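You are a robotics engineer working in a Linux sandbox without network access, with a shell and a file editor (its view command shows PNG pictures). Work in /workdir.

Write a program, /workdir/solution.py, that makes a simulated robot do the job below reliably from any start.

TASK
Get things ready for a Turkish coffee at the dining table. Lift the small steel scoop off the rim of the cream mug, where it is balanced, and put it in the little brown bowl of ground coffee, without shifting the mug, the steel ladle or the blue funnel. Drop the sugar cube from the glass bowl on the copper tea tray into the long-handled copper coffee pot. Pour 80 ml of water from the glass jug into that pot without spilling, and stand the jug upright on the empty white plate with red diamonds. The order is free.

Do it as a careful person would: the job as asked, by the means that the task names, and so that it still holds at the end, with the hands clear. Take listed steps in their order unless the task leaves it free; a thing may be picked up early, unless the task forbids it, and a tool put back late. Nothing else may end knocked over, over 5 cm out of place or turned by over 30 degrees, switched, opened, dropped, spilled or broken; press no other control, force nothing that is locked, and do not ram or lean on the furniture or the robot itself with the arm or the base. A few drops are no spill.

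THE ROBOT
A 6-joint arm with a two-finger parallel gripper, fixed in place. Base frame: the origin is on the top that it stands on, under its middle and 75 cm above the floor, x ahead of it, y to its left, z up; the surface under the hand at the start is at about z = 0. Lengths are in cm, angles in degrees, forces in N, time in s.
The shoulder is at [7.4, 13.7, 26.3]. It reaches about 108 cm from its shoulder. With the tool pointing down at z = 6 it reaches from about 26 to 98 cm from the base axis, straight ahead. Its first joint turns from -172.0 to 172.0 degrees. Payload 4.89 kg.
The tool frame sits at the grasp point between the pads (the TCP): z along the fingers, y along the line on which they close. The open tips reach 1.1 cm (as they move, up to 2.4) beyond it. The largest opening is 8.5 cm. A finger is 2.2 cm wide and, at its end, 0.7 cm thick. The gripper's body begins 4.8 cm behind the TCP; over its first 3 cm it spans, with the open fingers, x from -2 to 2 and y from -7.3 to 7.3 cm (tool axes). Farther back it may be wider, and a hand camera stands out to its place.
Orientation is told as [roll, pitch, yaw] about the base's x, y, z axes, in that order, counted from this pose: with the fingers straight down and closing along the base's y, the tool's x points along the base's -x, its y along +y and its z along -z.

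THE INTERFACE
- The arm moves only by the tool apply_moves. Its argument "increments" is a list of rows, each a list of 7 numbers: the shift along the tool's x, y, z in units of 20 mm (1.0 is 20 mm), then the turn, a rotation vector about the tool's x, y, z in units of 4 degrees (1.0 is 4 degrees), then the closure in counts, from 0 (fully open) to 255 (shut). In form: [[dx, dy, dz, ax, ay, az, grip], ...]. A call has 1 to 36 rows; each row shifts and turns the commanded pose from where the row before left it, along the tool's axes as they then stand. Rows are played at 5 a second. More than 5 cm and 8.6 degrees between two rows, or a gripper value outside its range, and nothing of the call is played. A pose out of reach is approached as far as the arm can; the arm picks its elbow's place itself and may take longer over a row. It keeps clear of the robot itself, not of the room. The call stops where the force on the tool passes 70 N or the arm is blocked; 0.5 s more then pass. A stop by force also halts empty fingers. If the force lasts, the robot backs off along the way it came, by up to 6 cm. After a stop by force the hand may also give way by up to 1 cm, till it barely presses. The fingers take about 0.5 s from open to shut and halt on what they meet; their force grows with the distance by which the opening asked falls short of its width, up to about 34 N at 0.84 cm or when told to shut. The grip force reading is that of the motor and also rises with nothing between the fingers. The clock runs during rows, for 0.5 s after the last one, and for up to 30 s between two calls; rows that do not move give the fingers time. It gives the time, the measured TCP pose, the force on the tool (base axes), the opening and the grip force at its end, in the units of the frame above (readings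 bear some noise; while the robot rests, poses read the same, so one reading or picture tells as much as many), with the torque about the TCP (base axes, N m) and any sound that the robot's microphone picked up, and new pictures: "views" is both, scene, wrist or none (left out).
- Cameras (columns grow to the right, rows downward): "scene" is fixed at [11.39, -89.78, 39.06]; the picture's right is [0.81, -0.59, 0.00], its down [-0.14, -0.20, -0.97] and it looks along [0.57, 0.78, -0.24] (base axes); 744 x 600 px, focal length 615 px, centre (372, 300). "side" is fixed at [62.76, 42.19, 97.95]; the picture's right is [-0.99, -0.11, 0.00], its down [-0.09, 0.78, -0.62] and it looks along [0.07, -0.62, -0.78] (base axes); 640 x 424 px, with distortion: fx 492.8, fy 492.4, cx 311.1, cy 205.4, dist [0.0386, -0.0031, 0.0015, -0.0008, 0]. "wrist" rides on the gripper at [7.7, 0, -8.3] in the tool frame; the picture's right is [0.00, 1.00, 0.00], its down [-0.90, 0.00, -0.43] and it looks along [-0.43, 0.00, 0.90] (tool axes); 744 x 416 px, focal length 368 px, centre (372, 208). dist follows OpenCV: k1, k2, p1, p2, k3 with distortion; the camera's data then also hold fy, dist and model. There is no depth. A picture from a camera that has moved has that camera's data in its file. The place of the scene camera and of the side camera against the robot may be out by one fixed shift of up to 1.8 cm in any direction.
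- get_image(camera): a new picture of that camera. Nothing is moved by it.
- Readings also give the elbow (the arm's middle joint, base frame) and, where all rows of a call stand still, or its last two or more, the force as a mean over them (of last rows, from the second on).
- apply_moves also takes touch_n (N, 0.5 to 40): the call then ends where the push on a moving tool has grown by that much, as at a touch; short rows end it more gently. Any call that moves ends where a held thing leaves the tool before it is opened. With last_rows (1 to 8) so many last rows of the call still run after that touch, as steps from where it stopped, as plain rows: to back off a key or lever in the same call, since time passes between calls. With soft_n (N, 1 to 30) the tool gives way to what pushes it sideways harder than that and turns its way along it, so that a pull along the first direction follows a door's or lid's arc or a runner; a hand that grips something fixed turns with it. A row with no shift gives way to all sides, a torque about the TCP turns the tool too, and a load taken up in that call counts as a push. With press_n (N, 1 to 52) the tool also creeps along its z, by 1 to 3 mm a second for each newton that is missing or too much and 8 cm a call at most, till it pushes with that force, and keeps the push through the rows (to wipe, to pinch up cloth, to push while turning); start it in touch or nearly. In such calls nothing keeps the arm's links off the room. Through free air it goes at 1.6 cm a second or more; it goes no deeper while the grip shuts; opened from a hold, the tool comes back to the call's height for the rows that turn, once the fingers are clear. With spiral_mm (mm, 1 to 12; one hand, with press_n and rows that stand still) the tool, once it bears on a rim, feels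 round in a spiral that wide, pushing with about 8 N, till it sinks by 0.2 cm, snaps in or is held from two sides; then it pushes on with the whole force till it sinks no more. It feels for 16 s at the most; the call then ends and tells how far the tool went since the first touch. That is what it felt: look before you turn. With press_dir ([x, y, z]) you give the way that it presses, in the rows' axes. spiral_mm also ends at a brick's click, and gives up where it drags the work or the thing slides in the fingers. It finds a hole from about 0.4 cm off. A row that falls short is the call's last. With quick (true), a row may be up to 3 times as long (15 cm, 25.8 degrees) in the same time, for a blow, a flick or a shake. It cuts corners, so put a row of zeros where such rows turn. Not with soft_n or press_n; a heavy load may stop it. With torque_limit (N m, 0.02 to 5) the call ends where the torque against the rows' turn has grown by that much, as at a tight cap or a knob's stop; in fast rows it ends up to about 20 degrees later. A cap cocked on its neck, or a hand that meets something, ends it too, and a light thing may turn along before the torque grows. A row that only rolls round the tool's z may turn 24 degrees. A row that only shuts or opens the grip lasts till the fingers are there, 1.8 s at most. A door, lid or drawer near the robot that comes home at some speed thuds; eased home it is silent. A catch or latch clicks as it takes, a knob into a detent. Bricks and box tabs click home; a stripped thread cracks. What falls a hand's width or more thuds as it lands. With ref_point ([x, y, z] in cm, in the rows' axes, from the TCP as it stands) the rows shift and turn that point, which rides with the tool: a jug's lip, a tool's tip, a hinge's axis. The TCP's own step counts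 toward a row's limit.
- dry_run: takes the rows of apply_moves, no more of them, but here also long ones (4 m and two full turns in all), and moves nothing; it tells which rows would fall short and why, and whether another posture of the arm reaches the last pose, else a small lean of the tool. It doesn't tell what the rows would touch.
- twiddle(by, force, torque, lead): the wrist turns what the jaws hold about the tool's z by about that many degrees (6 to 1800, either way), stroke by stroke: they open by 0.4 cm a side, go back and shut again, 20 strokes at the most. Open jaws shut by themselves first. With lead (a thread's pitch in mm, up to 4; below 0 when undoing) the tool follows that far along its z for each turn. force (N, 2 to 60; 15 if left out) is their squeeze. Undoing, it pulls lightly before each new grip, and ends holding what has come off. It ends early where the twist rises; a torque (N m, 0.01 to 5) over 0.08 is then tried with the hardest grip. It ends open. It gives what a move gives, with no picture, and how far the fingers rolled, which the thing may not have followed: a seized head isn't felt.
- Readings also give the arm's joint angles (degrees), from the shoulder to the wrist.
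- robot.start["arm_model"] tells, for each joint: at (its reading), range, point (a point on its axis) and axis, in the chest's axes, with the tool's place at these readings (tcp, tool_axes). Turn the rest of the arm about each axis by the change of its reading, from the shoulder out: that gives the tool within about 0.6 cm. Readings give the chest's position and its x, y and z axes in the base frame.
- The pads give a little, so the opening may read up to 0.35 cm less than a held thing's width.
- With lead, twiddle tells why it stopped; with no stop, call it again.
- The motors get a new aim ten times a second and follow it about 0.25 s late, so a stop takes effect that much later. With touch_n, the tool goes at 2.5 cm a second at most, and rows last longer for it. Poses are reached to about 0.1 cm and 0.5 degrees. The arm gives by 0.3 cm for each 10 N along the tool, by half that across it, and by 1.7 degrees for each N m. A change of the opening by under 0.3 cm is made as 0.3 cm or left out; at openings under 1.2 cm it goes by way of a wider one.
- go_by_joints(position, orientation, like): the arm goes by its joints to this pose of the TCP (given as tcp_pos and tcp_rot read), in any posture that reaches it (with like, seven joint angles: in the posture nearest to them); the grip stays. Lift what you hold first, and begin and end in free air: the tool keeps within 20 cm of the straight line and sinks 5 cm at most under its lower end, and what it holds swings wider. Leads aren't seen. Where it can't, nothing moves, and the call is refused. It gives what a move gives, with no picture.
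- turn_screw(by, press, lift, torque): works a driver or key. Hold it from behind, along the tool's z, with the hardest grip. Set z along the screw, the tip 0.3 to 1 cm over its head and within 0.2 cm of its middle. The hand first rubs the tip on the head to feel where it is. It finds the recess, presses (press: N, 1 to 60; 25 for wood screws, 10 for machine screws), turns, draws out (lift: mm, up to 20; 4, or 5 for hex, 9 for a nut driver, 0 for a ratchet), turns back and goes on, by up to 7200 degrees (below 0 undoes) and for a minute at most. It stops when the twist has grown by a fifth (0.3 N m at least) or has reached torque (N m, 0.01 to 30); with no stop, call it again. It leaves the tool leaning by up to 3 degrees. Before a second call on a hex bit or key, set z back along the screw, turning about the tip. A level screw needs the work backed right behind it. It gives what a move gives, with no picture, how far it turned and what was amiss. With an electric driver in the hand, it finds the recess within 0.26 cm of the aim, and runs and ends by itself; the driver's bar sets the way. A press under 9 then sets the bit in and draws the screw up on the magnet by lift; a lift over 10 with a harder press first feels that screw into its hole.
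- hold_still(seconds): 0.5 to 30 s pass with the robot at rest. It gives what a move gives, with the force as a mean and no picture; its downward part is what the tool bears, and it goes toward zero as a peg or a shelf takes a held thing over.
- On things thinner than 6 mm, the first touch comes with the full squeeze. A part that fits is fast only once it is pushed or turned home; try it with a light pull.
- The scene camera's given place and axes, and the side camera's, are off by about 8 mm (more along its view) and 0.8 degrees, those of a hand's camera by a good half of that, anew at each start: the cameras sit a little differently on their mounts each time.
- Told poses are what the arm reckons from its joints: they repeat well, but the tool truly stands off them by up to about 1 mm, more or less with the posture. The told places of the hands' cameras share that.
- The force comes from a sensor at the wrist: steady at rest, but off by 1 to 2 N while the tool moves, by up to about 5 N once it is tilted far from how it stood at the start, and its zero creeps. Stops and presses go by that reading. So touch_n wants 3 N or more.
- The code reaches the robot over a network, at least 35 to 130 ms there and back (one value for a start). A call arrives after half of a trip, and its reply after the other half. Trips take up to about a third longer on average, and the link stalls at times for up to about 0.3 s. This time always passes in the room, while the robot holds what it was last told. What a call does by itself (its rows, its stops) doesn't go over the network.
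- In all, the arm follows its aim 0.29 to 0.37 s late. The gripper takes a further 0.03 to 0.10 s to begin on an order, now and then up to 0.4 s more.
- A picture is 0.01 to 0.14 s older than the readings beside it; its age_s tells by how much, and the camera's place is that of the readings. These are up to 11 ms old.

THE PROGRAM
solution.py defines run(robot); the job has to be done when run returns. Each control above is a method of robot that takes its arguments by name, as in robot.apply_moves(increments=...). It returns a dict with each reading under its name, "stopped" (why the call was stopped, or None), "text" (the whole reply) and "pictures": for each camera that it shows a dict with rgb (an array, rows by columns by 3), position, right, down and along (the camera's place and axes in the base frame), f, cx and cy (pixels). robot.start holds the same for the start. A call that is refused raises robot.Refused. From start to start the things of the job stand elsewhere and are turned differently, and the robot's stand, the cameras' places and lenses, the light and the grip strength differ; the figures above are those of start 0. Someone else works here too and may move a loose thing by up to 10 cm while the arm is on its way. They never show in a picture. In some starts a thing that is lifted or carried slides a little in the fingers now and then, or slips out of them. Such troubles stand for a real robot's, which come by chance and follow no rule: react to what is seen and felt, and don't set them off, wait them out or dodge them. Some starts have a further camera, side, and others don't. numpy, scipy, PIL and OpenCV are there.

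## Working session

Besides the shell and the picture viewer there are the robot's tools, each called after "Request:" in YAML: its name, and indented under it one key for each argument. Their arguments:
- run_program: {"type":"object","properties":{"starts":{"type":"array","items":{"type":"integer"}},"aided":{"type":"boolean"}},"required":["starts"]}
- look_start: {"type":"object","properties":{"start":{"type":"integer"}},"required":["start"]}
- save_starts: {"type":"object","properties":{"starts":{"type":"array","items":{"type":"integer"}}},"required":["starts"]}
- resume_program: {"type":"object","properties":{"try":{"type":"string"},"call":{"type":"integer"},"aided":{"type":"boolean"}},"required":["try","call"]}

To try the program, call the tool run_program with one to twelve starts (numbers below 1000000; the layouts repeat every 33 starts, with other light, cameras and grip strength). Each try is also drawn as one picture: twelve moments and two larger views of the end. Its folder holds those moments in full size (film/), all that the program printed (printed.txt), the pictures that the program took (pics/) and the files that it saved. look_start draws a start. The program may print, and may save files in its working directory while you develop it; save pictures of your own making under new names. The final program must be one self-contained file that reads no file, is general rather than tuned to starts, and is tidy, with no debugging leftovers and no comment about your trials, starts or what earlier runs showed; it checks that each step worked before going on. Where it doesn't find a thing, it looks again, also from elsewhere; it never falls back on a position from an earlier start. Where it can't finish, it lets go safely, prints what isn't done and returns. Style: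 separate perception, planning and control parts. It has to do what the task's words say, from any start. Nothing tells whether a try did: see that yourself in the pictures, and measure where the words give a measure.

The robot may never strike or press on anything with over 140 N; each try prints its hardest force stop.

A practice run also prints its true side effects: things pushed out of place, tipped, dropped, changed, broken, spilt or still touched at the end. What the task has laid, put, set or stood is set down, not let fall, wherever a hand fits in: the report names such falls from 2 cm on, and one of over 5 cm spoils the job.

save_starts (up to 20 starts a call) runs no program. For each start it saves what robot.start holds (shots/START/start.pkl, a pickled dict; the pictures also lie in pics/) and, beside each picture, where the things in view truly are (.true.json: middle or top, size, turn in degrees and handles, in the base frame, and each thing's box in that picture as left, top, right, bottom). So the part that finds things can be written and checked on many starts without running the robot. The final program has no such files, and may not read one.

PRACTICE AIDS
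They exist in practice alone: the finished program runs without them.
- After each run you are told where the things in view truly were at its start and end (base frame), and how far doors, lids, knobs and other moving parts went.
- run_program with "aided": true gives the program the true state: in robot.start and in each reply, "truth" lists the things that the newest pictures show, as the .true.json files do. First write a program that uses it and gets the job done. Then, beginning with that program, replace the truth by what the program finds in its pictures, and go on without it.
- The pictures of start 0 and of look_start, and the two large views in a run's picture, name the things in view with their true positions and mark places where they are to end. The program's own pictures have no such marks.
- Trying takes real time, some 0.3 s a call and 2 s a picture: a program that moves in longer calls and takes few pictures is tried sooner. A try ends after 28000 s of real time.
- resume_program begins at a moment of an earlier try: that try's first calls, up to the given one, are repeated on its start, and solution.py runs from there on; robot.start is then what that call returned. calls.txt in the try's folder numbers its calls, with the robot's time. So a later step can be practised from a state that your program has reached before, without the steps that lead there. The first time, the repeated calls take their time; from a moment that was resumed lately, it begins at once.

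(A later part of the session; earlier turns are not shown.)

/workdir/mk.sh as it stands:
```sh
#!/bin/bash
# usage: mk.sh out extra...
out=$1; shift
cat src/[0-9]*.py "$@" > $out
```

```bash
cd /workdir; ls; wc -l solution.py; ./mk.sh /tmp/clean.py; cmp /tmp/clean.py solution.py && echo same
```

```text
dev
mk.sh
mont.py
notes.txt
pics
runs
shots
solution.py
src
start0
tt.py
v
1590 solution.py
same
```

Request:
run_program:
  starts: [200,201,202,203,204,205,206,207,208,221,225,227]

```text
start 200: the program ran to its end; ended at 292 s after 136 calls; force stops 0; side effects: none; picture: runs/025_start200/film.png
truly, at the start (base frame, cm): ladle middle [111.0, -27.0, 4.8], turned 90.0 degrees; funnel middle [122.0, -26.0, 6.7], turned 90.0 degrees; mug middle [101.0, -27.8, 5.2], turned -90.0 degrees; coffee scoop middle [101.0, -24.3, 9.9], turned 90.0 degrees; ground coffee bowl middle [82.5, -28.3, 1.5], turned -56.0 degrees; copper coffee pot middle [71.5, -43.0, 5.3], turned 180.0 degrees; glass jug middle [81.8, -6.3, 8.5], turned 70.0 degrees; meze plate middle [38.5, 1.4, 1.3], turned 128.0 degrees
truly, at the end (base frame, cm): ladle middle [111.0, -27.0, 4.8], turned 90.0 degrees; funnel middle [122.0, -26.0, 6.7], turned 90.0 degrees; mug middle [101.0, -27.8, 5.2], turned -90.0 degrees; coffee scoop middle [80.3, -25.5, 2.5], turned 118.0 degrees; ground coffee bowl middle [82.5, -28.3, 1.5], turned -56.0 degrees; copper coffee pot middle [71.5, -43.1, 5.3], turned -180.0 degrees; glass jug middle [39.9, -1.1, 9.5], turned -54.0 degrees; meze plate middle [38.5, 1.4, 1.3], turned 128.0 degrees; tea glass middle [53.0, -26.0, 5.6], turned 0.0 degrees; tea saucer middle [53.0, -26.0, 1.5], turned 0.0 degrees; tea spoon middle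 [55.5, -36.1, 0.6], turned 90.0 degrees; round baking tray middle [112.0, -27.0, 1.8], turned 0.0 degrees; tea tray middle [47.0, -32.0, 1.0], turned 0.0 degrees; sugar bowl middle [46.9, -38.7, 2.0], turned 0.0 degrees; tea glass middle [41.0, -26.0, 5.6], turned 0.0 degrees; tea saucer middle [41.0, -26.0, 1.5], turned 0.0 degrees
truly, parts that move: coffee mill crank turns from 0 (shut) to 360 (open) degrees: -0 at the start, -0 to -0 on the way, -0 at the end
All done, with 82 ml in the pot.

start 201: the program ran to its end; ended at 453 s after 216 calls; force stops 0; side effects: none; picture: runs/025_start201/film.png
truly, at the start (base frame, cm): ladle middle [111.0, -27.0, 4.8], turned 90.0 degrees; funnel middle [122.0, -26.0, 6.7], turned 90.0 degrees; mug middle [101.0, -27.8, 5.2], turned -90.0 degrees; coffee scoop middle [101.0, -24.3, 9.9], turned 90.0 degrees; ground coffee bowl middle [70.2, -29.4, 1.5], turned 57.0 degrees; sugar cube middle [46.1, -39.4, 1.5], turned 4.0 degrees; copper coffee pot middle [71.5, -43.0, 5.3], turned 180.0 degrees; glass jug middle [67.4, 6.9, 8.5], turned -151.0 degrees; meze plate middle [42.5, -3.3, 1.3], turned -62.0 degrees; coffee mill crank middle [23.5, -31.0, 19.3], turned to -0.0 degrees (shut 0.0, open 360.0); tea glass middle [41.0, -26.0, 5.6], turned 0.0 degrees; hand coffee mill middle [23.5, -25.0, 8.5], turned 180.0 degrees; coffee cup middle [23.5, -23.5, 3.8], turned 90.0 degrees; tea spoon middle [38.5, -36.1, 0.6], turned 90.0 degrees; nutcracker lever middle [20.1, -65.0, 16.9], turned to -0.0 degrees (shut 0.0, open 60.0); tea saucer middle [41.0, -26.0, 1.5], turned 0.0 degrees
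truly, at the end (base frame, cm): ladle middle [111.0, -27.0, 4.8], turned 90.0 degrees; funnel middle [122.0, -26.0, 6.7], turned 90.0 degrees; mug middle [101.0, -27.8, 5.2], turned -90.0 degrees; coffee scoop middle [70.5, -32.8, 2.5], turned -94.0 degrees; ground coffee bowl middle [70.2, -29.4, 1.5], turned 57.0 degrees; sugar cube middle [77.3, -42.8, 1.0], turned -22.0 degrees; copper coffee pot middle [71.5, -43.0, 5.3], turned 180.0 degrees; glass jug middle [42.3, -6.0, 9.5], turned -90.0 degrees; meze plate middle [42.5, -3.3, 1.3], turned -62.0 degrees; tea spoon middle [55.5, -36.1, 0.6], turned 90.0 degrees; tea glass middle [53.0, -26.0, 5.6], turned 0.0 degrees; tea saucer middle [53.0, -26.0, 1.5], turned 0.0 degrees; sugar bowl middle [46.9, -38.7, 2.0], turned -1.0 degrees; tea tray middle [47.0, -32.0, 1.0], turned 0.0 degrees; tea glass middle [41.0, -26.0, 5.6], turned 0.0 degrees; tea saucer middle [41.0, -26.0, 1.5], turned 0.0 degrees
truly, parts that move: coffee mill crank turns from 0 (shut) to 360 (open) degrees: -0 at the start, -0 to -0 on the way, -0 at the end; nutcracker lever turns from 0 (shut) to 60 (open) degrees: -0 at the start, -0 to -0 on the way, -0 at the end
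Trouble: the load has slipped in the fingers or out of them
Trouble: the jug has slid too far in the fingers to pour from it
Trouble: the load has slipped in the fingers or out of them
All done, with 85 ml in the pot.

start 202: the program ran to its end; ended at 393 s after 187 calls; force stops 0; side effects: none; picture: runs/025_start202/film.png
truly, at the start (base frame, cm): ladle middle [111.0, -27.0, 4.8], turned 90.0 degrees; funnel middle [122.0, -26.0, 6.7], turned 90.0 degrees; mug middle [101.0, -27.8, 5.2], turned -90.0 degrees; coffee scoop middle [101.0, -24.3, 9.9], turned 90.0 degrees; ground coffee bowl middle [75.5, -19.4, 1.5], turned 155.0 degrees; sugar cube middle [46.1, -39.4, 1.5], turned 4.0 degrees; copper coffee pot middle [71.5, -43.0, 5.3], turned 180.0 degrees; glass jug middle [78.2, 3.8, 8.5], turned -172.0 degrees; meze plate middle [44.4, -3.6, 1.3], turned 160.0 degrees
truly, at the end (base frame, cm): ladle middle [111.0, -27.0, 4.8], turned 90.0 degrees; funnel middle [122.0, -26.0, 6.7], turned 90.0 degrees; mug middle [101.0, -27.8, 5.2], turned -90.0 degrees; coffee scoop middle [73.5, -16.6, 2.5], turned 118.0 degrees; ground coffee bowl middle [75.5, -19.4, 1.5], turned 155.0 degrees; sugar cube middle [76.8, -42.8, 1.0], turned -1.0 degrees; copper coffee pot middle [71.5, -43.0, 5.3], turned -180.0 degrees; glass jug middle [45.9, -5.2, 9.5], turned -54.0 degrees; meze plate middle [44.4, -3.6, 1.3], turned 160.0 degrees; tea glass middle [53.0, -26.0, 5.6], turned 0.0 degrees; tea saucer middle [53.0, -26.0, 1.5], turned 0.0 degrees; tea spoon middle [55.5, -36.1, 0.6], turned 90.0 degrees; tea tray middle [47.0, -32.0, 1.0], turned 0.0 degrees; tea glass middle [41.0, -26.0, 5.6], turned 0.0 degrees; tea saucer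 middle [41.0, -26.0, 1.5], turned 0.0 degrees; sugar bowl middle [46.9, -38.7, 2.0], turned 0.0 degrees
truly, parts that move: coffee mill crank turns from 0 (shut) to 360 (open) degrees: -0 at the start, -0 to -0 on the way, -0 at the end
Trouble: the load has slipped in the fingers or out of them
Trouble: the jug has slid too far in the fingers to pour from it
All done, with 82 ml in the pot.

start 203: the program ran to its end; ended at 286 s after 133 calls; force stops 0; side effects: none; picture: runs/025_start203/film.png
truly, at the start (base frame, cm): ladle middle [111.0, -27.0, 4.8], turned 90.0 degrees; funnel middle [122.0, -26.0, 6.7], turned 90.0 degrees; mug middle [99.9, -25.2, 5.2], turned 86.0 degrees; coffee scoop middle [99.7, -28.7, 9.9], turned -94.0 degrees; ground coffee bowl middle [80.7, -16.4, 1.5], turned 24.0 degrees; sugar cube middle [46.1, -39.4, 1.5], turned 4.0 degrees; copper coffee pot middle [71.5, -43.0, 5.3], turned 180.0 degrees; glass jug middle [86.1, 8.5, 8.5], turned 4.0 degrees; meze plate middle [58.6, 2.8, 1.3], turned -161.0 degrees; nutcracker lever middle [20.1, -65.0, 16.9], turned to -0.0 degrees (shut 0.0, open 60.0); coffee mill crank middle [23.5, -31.0, 19.3], turned to -0.0 degrees (shut 0.0, open 360.0); walnut middle [47.2, -63.0, 2.6], turned -90.0 degrees; lever nutcracker middle [25.7, -65.0, 3.6], turned 0.0 degrees; walnut middle [50.0, -60.2, 2.6], turned -180.0 degrees; walnut middle [50.0, -65.8, 2.6], turned 0.0 degrees; walnut middle [52.8, -63.0, 2.6], turned 90.0 degrees
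truly, at the end (base frame, cm): ladle middle [111.0, -27.0, 4.8], turned 90.0 degrees; funnel middle [122.0, -26.0, 6.7], turned 90.0 degrees; mug middle [99.9, -25.2, 5.2], turned 86.0 degrees; coffee scoop middle [77.7, -17.8, 2.5], turned -146.0 degrees; ground coffee bowl middle [80.7, -16.4, 1.5], turned 24.0 degrees; sugar cube middle [76.9, -42.9, 1.0], turned -7.0 degrees; copper coffee pot middle [71.5, -43.0, 5.3], turned -180.0 degrees; glass jug middle [60.0, 0.7, 9.5], turned -54.0 degrees; meze plate middle [58.6, 2.8, 1.3], turned -161.0 degrees; tea glass middle [53.0, -26.0, 5.6], turned 0.0 degrees; tea saucer middle [53.0, -26.0, 1.5], turned 0.0 degrees; tea spoon middle [55.5, -36.1, 0.6], turned 90.0 degrees; tea tray middle [47.0, -32.0, 1.0], turned 0.0 degrees; tea glass middle [41.0, -26.0, 5.6], turned 0.0 degrees; tea saucer middle [41.0, -26.0, 1.5], turned 0.0 degrees; sugar bowl middle [46.9, -38.6, 2.0], turned 1.0 degrees
truly, parts that move: nutcracker lever turns from 0 (shut) to 60 (open) degrees: -0 at the start, -0 to -0 on the way, -0 at the end; coffee mill crank turns from 0 (shut) to 360 (open) degrees: -0 at the start, -0 to -0 on the way, -0 at the end
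All done, with 81 ml in the pot.

start 204: the program ran to its end; ended at 287 s after 139 calls; force stops 0; side effects: none; picture: runs/025_start204/film.png
truly, at the start (base frame, cm): ladle middle [111.0, -27.0, 4.8], turned 90.0 degrees; funnel middle [122.0, -26.0, 6.7], turned 90.0 degrees; mug middle [101.0, -27.8, 5.2], turned -90.0 degrees; coffee scoop middle [101.0, -24.3, 9.9], turned 90.0 degrees; ground coffee bowl middle [79.6, -28.8, 1.5], turned -98.0 degrees; sugar cube middle [46.1, -39.4, 1.5], turned 4.0 degrees; copper coffee pot middle [71.5, -43.0, 5.3], turned 180.0 degrees; glass jug middle [78.5, 0.0, 8.5], turned -54.0 degrees; meze plate middle [57.0, -0.9, 1.3], turned -72.0 degrees
truly, at the end (base frame, cm): ladle middle [111.0, -27.0, 4.8], turned 90.0 degrees; funnel middle [122.0, -26.0, 6.7], turned 90.0 degrees; mug middle [101.0, -27.8, 5.2], turned -90.0 degrees; coffee scoop middle [77.7, -26.1, 2.5], turned 116.0 degrees; ground coffee bowl middle [79.6, -28.8, 1.5], turned -98.0 degrees; sugar cube middle [76.4, -43.3, 1.0], turned 4.0 degrees; copper coffee pot middle [71.5, -43.0, 5.3], turned 180.0 degrees; glass jug middle [58.3, -3.0, 9.5], turned -54.0 degrees; meze plate middle [57.0, -0.9, 1.3], turned -72.0 degrees; tea glass middle [53.0, -26.0, 5.6], turned 0.0 degrees; tea saucer middle [53.0, -26.0, 1.5], turned 0.0 degrees; tea spoon middle [55.5, -36.1, 0.6], turned 90.0 degrees; tea tray middle [47.0, -32.0, 1.0], turned 0.0 degrees; round baking tray middle [112.0, -27.0, 1.8], turned 0.0 degrees; sugar bowl middle [46.9, -38.6, 2.0], turned -1.0 degrees; tea glass middle [41.0, -26.0, 5.6], turned 0.0 degrees
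truly, parts that move: coffee mill crank turns from 0 (shut) to 360 (open) degrees: -0 at the start, -0 to -0 on the way, -0 at the end
All done, with 86 ml in the pot.

start 205: the program ran to its end; ended at 285 s after 133 calls; force stops 0; side effects: none; picture: runs/025_start205/film.png
truly, at the start (base frame, cm): ladle middle [111.0, -27.0, 4.8], turned 90.0 degrees; funnel middle [122.0, -26.0, 6.7], turned 90.0 degrees; mug middle [101.0, -27.8, 5.2], turned -90.0 degrees; coffee scoop middle [101.0, -24.3, 9.9], turned 90.0 degrees; ground coffee bowl middle [64.1, -10.7, 1.5], turned 11.0 degrees; sugar cube middle [46.1, -39.4, 1.5], turned 4.0 degrees; copper coffee pot middle [71.5, -43.0, 5.3], turned 180.0 degrees; glass jug middle [85.8, 2.6, 8.5], turned -86.0 degrees; meze plate middle [40.5, -3.9, 1.3], turned 148.0 degrees; coffee mill crank middle [23.5, -31.0, 19.3], turned to -0.0 degrees (shut 0.0, open 360.0); tea glass middle [41.0, -26.0, 5.6], turned 0.0 degrees; hand coffee mill middle [23.5, -25.0, 8.5], turned 180.0 degrees; tea glass middle [53.0, -26.0, 5.6], turned 0.0 degrees; tea saucer middle [41.0, -26.0, 1.5], turned 0.0 degrees; coffee cup middle [23.5, -23.5, 3.8], turned 90.0 degrees; tea spoon middle [38.5, -36.1, 0.6], turned 90.0 degrees
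truly, at the end (base frame, cm): ladle middle [111.0, -27.0, 4.8], turned 90.0 degrees; funnel middle [122.0, -26.0, 6.7], turned 90.0 degrees; mug middle [101.0, -27.8, 5.2], turned -90.0 degrees; coffee scoop middle [62.1, -8.0, 2.5], turned 116.0 degrees; ground coffee bowl middle [64.1, -10.7, 1.5], turned 11.0 degrees; sugar cube middle [76.8, -43.1, 1.0], turned -4.0 degrees; copper coffee pot middle [71.5, -43.1, 5.3], turned 180.0 degrees; glass jug middle [41.9, -6.1, 9.5], turned -54.0 degrees; meze plate middle [40.5, -3.9, 1.3], turned 148.0 degrees; tea glass middle [53.0, -26.0, 5.6], turned 0.0 degrees; tea saucer middle [53.0, -26.0, 1.5], turned 0.0 degrees; tea glass middle [41.0, -26.0, 5.6], turned 0.0 degrees; tea saucer middle [41.0, -26.0, 1.5], turned 0.0 degrees; tea tray middle [47.0, -32.0, 1.0], turned 0.0 degrees; tea spoon middle [55.5, -36.1, 0.6], turned 90.0 degrees; sugar bowl middle [46.8, -38.7, 2.0], turned 0.0 degrees
truly, parts that move: coffee mill crank turns from 0 (shut) to 360 (open) degrees: -0 at the start, -0 to -0 on the way, -0 at the end
All done, with 77 ml in the pot.

start 206: the program ran to its end; ended at 287 s after 133 calls; force stops 0; side effects: none; picture: runs/025_start206/film.png
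truly, at the start (base frame, cm): ladle middle [111.0, -27.0, 4.8], turned 90.0 degrees; funnel middle [122.0, -26.0, 6.7], turned 90.0 degrees; mug middle [101.0, -27.8, 5.2], turned -90.0 degrees; coffee scoop middle [101.0, -24.3, 9.9], turned 90.0 degrees; ground coffee bowl middle [78.0, -28.5, 1.5], turned -8.0 degrees; sugar cube middle [46.1, -39.4, 1.5], turned 4.0 degrees; copper coffee pot middle [71.5, -43.0, 5.3], turned 180.0 degrees; glass jug middle [76.2, -6.7, 8.5], turned -10.0 degrees; meze plate middle [49.7, -3.2, 1.3], turned -50.0 degrees; coffee mill crank middle [23.5, -31.0, 19.3], turned to -0.0 degrees (shut 0.0, open 360.0); nutcracker lever middle [20.1, -65.0, 16.9], turned to -0.0 degrees (shut 0.0, open 60.0); hand coffee mill middle [23.5, -25.0, 8.5], turned 180.0 degrees; tea glass middle [41.0, -26.0, 5.6], turned 0.0 degrees; tea spoon middle [38.5, -36.1, 0.6], turned 90.0 degrees; coffee cup middle [23.5, -23.5, 3.8], turned 90.0 degrees; sugar bowl middle [47.0, -38.5, 2.0], turned 0.0 degrees
truly, at the end (base frame, cm): ladle middle [111.0, -27.0, 4.8], turned 90.0 degrees; funnel middle [122.0, -26.0, 6.7], turned 90.0 degrees; mug middle [101.0, -27.8, 5.2], turned -90.0 degrees; coffee scoop middle [76.1, -25.7, 2.5], turned 117.0 degrees; ground coffee bowl middle [78.0, -28.5, 1.5], turned -8.0 degrees; sugar cube middle [76.9, -42.4, 1.0], turned 9.0 degrees; copper coffee pot middle [71.5, -43.1, 5.3], turned 180.0 degrees; glass jug middle [51.1, -5.5, 9.5], turned -54.0 degrees; meze plate middle [49.7, -3.2, 1.3], turned -51.0 degrees; tea glass middle [53.0, -26.0, 5.6], turned 0.0 degrees; tea saucer middle [53.0, -26.0, 1.5], turned 0.0 degrees; tea spoon middle [55.5, -36.1, 0.6], turned 90.0 degrees; tea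 tray middle [47.0, -32.0, 1.0], turned 0.0 degrees; sugar bowl middle [46.9, -38.7, 2.0], turned -1.0 degrees; tea glass middle [41.0, -26.0, 5.6], turned 0.0 degrees; round baking tray middle [112.0, -27.0, 1.8], turned 0.0 degrees
truly, parts that move: coffee mill crank turns from 0 (shut) to 360 (open) degrees: -0 at the start, -0 to -0 on the way, -0 at the end; nutcracker lever turns from 0 (shut) to 60 (open) degrees: -0 at the start, -0 to -0 on the way, -0 at the end
All done, with 76 ml in the pot.

start 207: the program ran to its end; ended at 285 s after 136 calls; force stops 0; side effects: none; picture: runs/025_start207/film.png
truly, at the start (base frame, cm): ladle middle [111.0, -27.0, 4.8], turned 90.0 degrees; funnel middle [122.0, -26.0, 6.7], turned 90.0 degrees; mug middle [101.0, -27.8, 5.2], turned -90.0 degrees; coffee scoop middle [101.0, -24.3, 9.9], turned 90.0 degrees; ground coffee bowl middle [85.8, -15.5, 1.5], turned 25.0 degrees; sugar cube middle [46.1, -39.4, 1.5], turned 4.0 degrees; copper coffee pot middle [71.5, -43.0, 5.3], turned 180.0 degrees; glass jug middle [69.8, -23.0, 8.5], turned -79.0 degrees; meze plate middle [64.7, 5.6, 1.3], turned 176.0 degrees; coffee mill crank middle [23.5, -31.0, 19.3], turned to -0.0 degrees (shut 0.0, open 360.0); nutcracker lever middle [20.1, -65.0, 16.9], turned to -0.0 degrees (shut 0.0, open 60.0); hand coffee mill middle [23.5, -25.0, 8.5], turned 180.0 degrees; tea spoon middle [38.5, -36.1, 0.6], turned 90.0 degrees; tea glass middle [41.0, -26.0, 5.6], turned 0.0 degrees; lever nutcracker middle [25.7, -65.0, 3.6], turned 0.0 degrees; sugar bowl middle [47.0, -38.5, 2.0], turned 0.0 degrees
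truly, at the end (base frame, cm): ladle middle [111.0, -27.0, 4.8], turned 90.0 degrees; funnel middle [122.0, -26.0, 6.7], turned 90.0 degrees; mug middle [101.0, -27.8, 5.2], turned -90.0 degrees; coffee scoop middle [83.9, -12.7, 2.5], turned 116.0 degrees; ground coffee bowl middle [85.8, -15.5, 1.5], turned 25.0 degrees; sugar cube middle [76.7, -42.9, 1.0], turned -4.0 degrees; copper coffee pot middle [71.5, -43.0, 5.3], turned -180.0 degrees; glass jug middle [66.2, 3.3, 9.5], turned -54.0 degrees; meze plate middle [64.7, 5.6, 1.3], turned 176.0 degrees; tea glass middle [53.0, -26.0, 5.6], turned 0.0 degrees; tea saucer middle [53.0, -26.0, 1.5], turned 0.0 degrees; round baking tray middle [112.0, -27.0, 1.8], turned 0.0 degrees; tea spoon middle [55.5, -36.1, 0.6], turned 90.0 degrees; tea tray middle [47.0, -32.0, 1.0], turned 0.0 degrees
truly, parts that move: coffee mill crank turns from 0 (shut) to 360 (open) degrees: -0 at the start, -0 to -0 on the way, -0 at the end; nutcracker lever turns from 0 (shut) to 60 (open) degrees: -0 at the start, -0 to -0 on the way, -0 at the end
All done, with 83 ml in the pot.

start 208: the program ran to its end; ended at 283 s after 132 calls; force stops 0; side effects: none; picture: runs/025_start208/film.png
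truly, at the start (base frame, cm): ladle middle [111.0, -27.0, 4.8], turned 90.0 degrees; funnel middle [122.0, -26.0, 6.7], turned 90.0 degrees; mug middle [101.0, -27.8, 5.2], turned -90.0 degrees; coffee scoop middle [101.0, -24.3, 9.9], turned 90.0 degrees; ground coffee bowl middle [76.1, -19.1, 1.5], turned -50.0 degrees; sugar cube middle [46.1, -39.4, 1.5], turned 4.0 degrees; copper coffee pot middle [71.5, -43.0, 5.3], turned 180.0 degrees; glass jug middle [75.2, 5.0, 8.5], turned -156.0 degrees; meze plate middle [49.5, -4.1, 1.3], turned -163.0 degrees; coffee mill crank middle [23.5, -31.0, 19.3], turned to -0.0 degrees (shut 0.0, open 360.0); nutcracker lever middle [20.1, -65.0, 16.9], turned to -0.0 degrees (shut 0.0, open 60.0); hand coffee mill middle [23.5, -25.0, 8.5], turned 180.0 degrees; tea glass middle [41.0, -26.0, 5.6], turned 0.0 degrees; tea spoon middle [38.5, -36.1, 0.6], turned 90.0 degrees; sugar bowl middle [47.0, -38.5, 2.0], turned 0.0 degrees; tea saucer middle [41.0, -26.0, 1.5], turned 0.0 degrees
truly, at the end (base frame, cm): ladle middle [111.0, -27.0, 4.8], turned 90.0 degrees; funnel middle [122.0, -26.0, 6.7], turned 90.0 degrees; mug middle [101.0, -27.8, 5.2], turned -90.0 degrees; coffee scoop middle [74.3, -16.3, 2.5], turned 116.0 degrees; ground coffee bowl middle [76.1, -19.1, 1.5], turned -50.0 degrees; sugar cube middle [77.1, -42.6, 1.0], turned -4.0 degrees; copper coffee pot middle [71.5, -43.0, 5.3], turned 180.0 degrees; glass jug middle [50.1, -7.0, 9.5], turned -80.0 degrees; meze plate middle [49.5, -4.1, 1.3], turned -163.0 degrees; tea glass middle [53.0, -26.0, 5.6], turned 0.0 degrees; tea saucer middle [53.0, -26.0, 1.5], turned 0.0 degrees; tea spoon middle [55.5, -36.1, 0.6], turned 90.0 degrees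; tea tray middle [47.0, -32.0, 1.0], turned 0.0 degrees; tea glass middle [41.0, -26.0, 5.6], turned 0.0 degrees; tea saucer middle [41.0, -26.0, 1.5], turned 0.0 degrees; sugar bowl middle [47.0, -38.7, 2.0], turned -1.0 degrees
truly, parts that move: coffee mill crank turns from 0 (shut) to 360 (open) degrees: -0 at the start, -0 to -0 on the way, -0 at the end; nutcracker lever turns from 0 (shut) to 60 (open) degrees: -0 at the start, -0 to -0 on the way, -0 at the end
All done, with 85 ml in the pot.

start 221: the program ran to its end; ended at 265 s after 131 calls; force stops 0; side effects: none; picture: runs/025_start221/film.png
truly, at the start (base frame, cm): ladle middle [22.6, -31.1, 4.8], turned -45.0 degrees; funnel middle [15.6, -39.6, 6.7], turned -45.0 degrees; mug middle [33.0, -24.2, 5.2], turned 131.0 degrees; coffee scoop middle [35.3, -26.8, 9.9], turned -50.0 degrees; ground coffee bowl middle [60.0, -32.1, 1.5], turned 69.0 degrees; sugar cube middle [59.7, 23.6, 1.5], turned -131.0 degrees; copper coffee pot middle [39.3, 8.2, 5.3], turned 45.0 degrees; glass jug middle [67.6, -15.0, 8.5], turned 5.0 degrees; meze plate middle [90.5, -2.5, 1.3], turned 97.0 degrees; tea glass middle [64.3, 9.2, 5.6], turned -135.0 degrees; tea saucer middle [64.3, 9.2, 1.5], turned -135.0 degrees; tea spoon middle [55.4, 14.6, 0.6], turned -45.0 degrees
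truly, at the end (base frame, cm): ladle middle [22.6, -31.1, 4.8], turned -45.0 degrees; funnel middle [15.6, -39.6, 6.7], turned -45.0 degrees; mug middle [33.0, -24.2, 5.2], turned 131.0 degrees; coffee scoop middle [63.2, -32.2, 2.5], turned 0.0 degrees; ground coffee bowl middle [60.0, -32.1, 1.5], turned 69.0 degrees; sugar cube middle [35.4, 4.2, 1.0], turned 171.0 degrees; copper coffee pot middle [39.3, 8.2, 5.3], turned 45.0 degrees; glass jug middle [93.2, -3.4, 9.5], turned -14.0 degrees; meze plate middle [90.5, -2.5, 1.3], turned 97.0 degrees; tea glass middle [64.3, 9.2, 5.6], turned -135.0 degrees; tea saucer middle [64.3, 9.2, 1.5], turned -135.0 degrees; round baking tray middle [21.9, -31.8, 1.8], turned -135.0 degrees
truly, parts that move: coffee mill crank turns from 0 (shut) to 360 (open) degrees: -0 at the start, -0 to -0 on the way, -0 at the end
All done, with 79 ml in the pot.

start 225: the program ran to its end; ended at 265 s after 132 calls; force stops 0; side effects: none; picture: runs/025_start225/film.png
truly, at the start (base frame, cm): ladle middle [22.6, -31.1, 4.8], turned -45.0 degrees; funnel middle [15.6, -39.6, 6.7], turned -45.0 degrees; mug middle [29.1, -23.5, 5.2], turned 135.0 degrees; coffee scoop middle [31.6, -25.9, 9.9], turned -45.0 degrees; ground coffee bowl middle [54.5, -18.4, 1.5], turned -69.0 degrees; sugar cube middle [59.7, 23.6, 1.5], turned -131.0 degrees; copper coffee pot middle [39.3, 8.2, 5.3], turned 45.0 degrees; glass jug middle [74.0, -30.0, 8.5], turned -130.0 degrees; meze plate middle [98.2, 0.8, 1.3], turned -10.0 degrees
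truly, at the end (base frame, cm): ladle middle [22.6, -31.1, 4.8], turned -45.0 degrees; funnel middle [15.6, -39.6, 6.7], turned -45.0 degrees; mug middle [29.1, -23.5, 5.2], turned 135.0 degrees; coffee scoop middle [57.7, -17.3, 2.5], turned 15.0 degrees; ground coffee bowl middle [54.4, -18.4, 1.5], turned -69.0 degrees; sugar cube middle [35.4, 4.4, 1.0], turned 177.0 degrees; copper coffee pot middle [39.3, 8.2, 5.3], turned 45.0 degrees; glass jug middle [96.7, -1.3, 9.5], turned -126.0 degrees; meze plate middle [98.2, 0.8, 1.3], turned -9.0 degrees; tea glass middle [64.3, 9.2, 5.6], turned -135.0 degrees; tea saucer middle [64.3, 9.2, 1.5], turned -135.0 degrees; tea spoon middle [55.4, 14.6, 0.6], turned -45.0 degrees; tea tray middle [64.3, 17.7, 1.0], turned -135.0 degrees; tea glass middle [72.8, 17.7, 5.6], turned -135.0 degrees; tea saucer middle [72.8, 17.7, 1.5], turned -135.0 degrees; sugar bowl middle [59.9, 22.6, 2.0], turned -130.0 degrees
truly, parts that move: coffee mill crank turns from 0 (shut) to 360 (open) degrees: -0 at the start, -0 to -0 on the way, -0 at the end
All done, with 78 ml in the pot.

start 227: the program ran to its end; ended at 396 s after 173 calls; force stops 0; side effects: none; picture: runs/025_start227/film.png
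truly, at the start (base frame, cm): ladle middle [29.7, -24.0, 4.8], turned -45.0 degrees; funnel middle [22.6, -32.5, 6.7], turned -45.0 degrees; mug middle [35.2, -15.0, 5.2], turned -48.0 degrees; coffee scoop middle [32.9, -12.4, 9.9], turned 132.0 degrees; ground coffee bowl middle [45.8, -4.0, 1.5], turned 8.0 degrees; sugar cube middle [66.8, 30.6, 1.5], turned -131.0 degrees; copper coffee pot middle [46.3, 15.2, 5.3], turned 45.0 degrees; glass jug middle [63.2, -14.2, 8.5], turned -135.0 degrees; meze plate middle [102.3, 13.5, 1.3], turned 63.0 degrees; tea glass middle [71.4, 16.3, 5.6], turned -135.0 degrees; tea saucer middle [71.4, 16.3, 1.5], turned -135.0 degrees; tea spoon middle [62.5, 21.6, 0.6], turned -45.0 degrees
truly, at the end (base frame, cm): ladle middle [29.7, -24.0, 4.8], turned -45.0 degrees; funnel middle [22.6, -32.5, 6.7], turned -45.0 degrees; mug middle [35.2, -15.0, 5.2], turned -48.0 degrees; coffee scoop middle [48.9, -6.1, 2.5], turned -31.0 degrees; ground coffee bowl middle [45.7, -4.0, 1.5], turned 8.0 degrees; sugar cube middle [42.0, 11.2, 1.0], turned 168.0 degrees; copper coffee pot middle [46.3, 15.2, 5.3], turned 45.0 degrees; glass jug middle [99.9, 13.0, 9.6], turned -175.0 degrees; meze plate middle [102.3, 13.5, 1.3], turned 62.0 degrees; round baking tray middle [29.0, -24.7, 1.8], turned -135.0 degrees; tea spoon middle [62.5, 21.7, 0.6], turned -45.0 degrees; tea glass middle [71.4, 16.3, 5.6], turned -135.0 degrees; tea saucer middle [71.4, 16.3, 1.5], turned -135.0 degrees
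truly, parts that move: coffee mill crank turns from 0 (shut) to 360 (open) degrees: -0 at the start, -0 to -0 on the way, -0 at the end
Trouble: the jug has slid too far in the fingers to pour from it
All done, with 80 ml in the pot.
```

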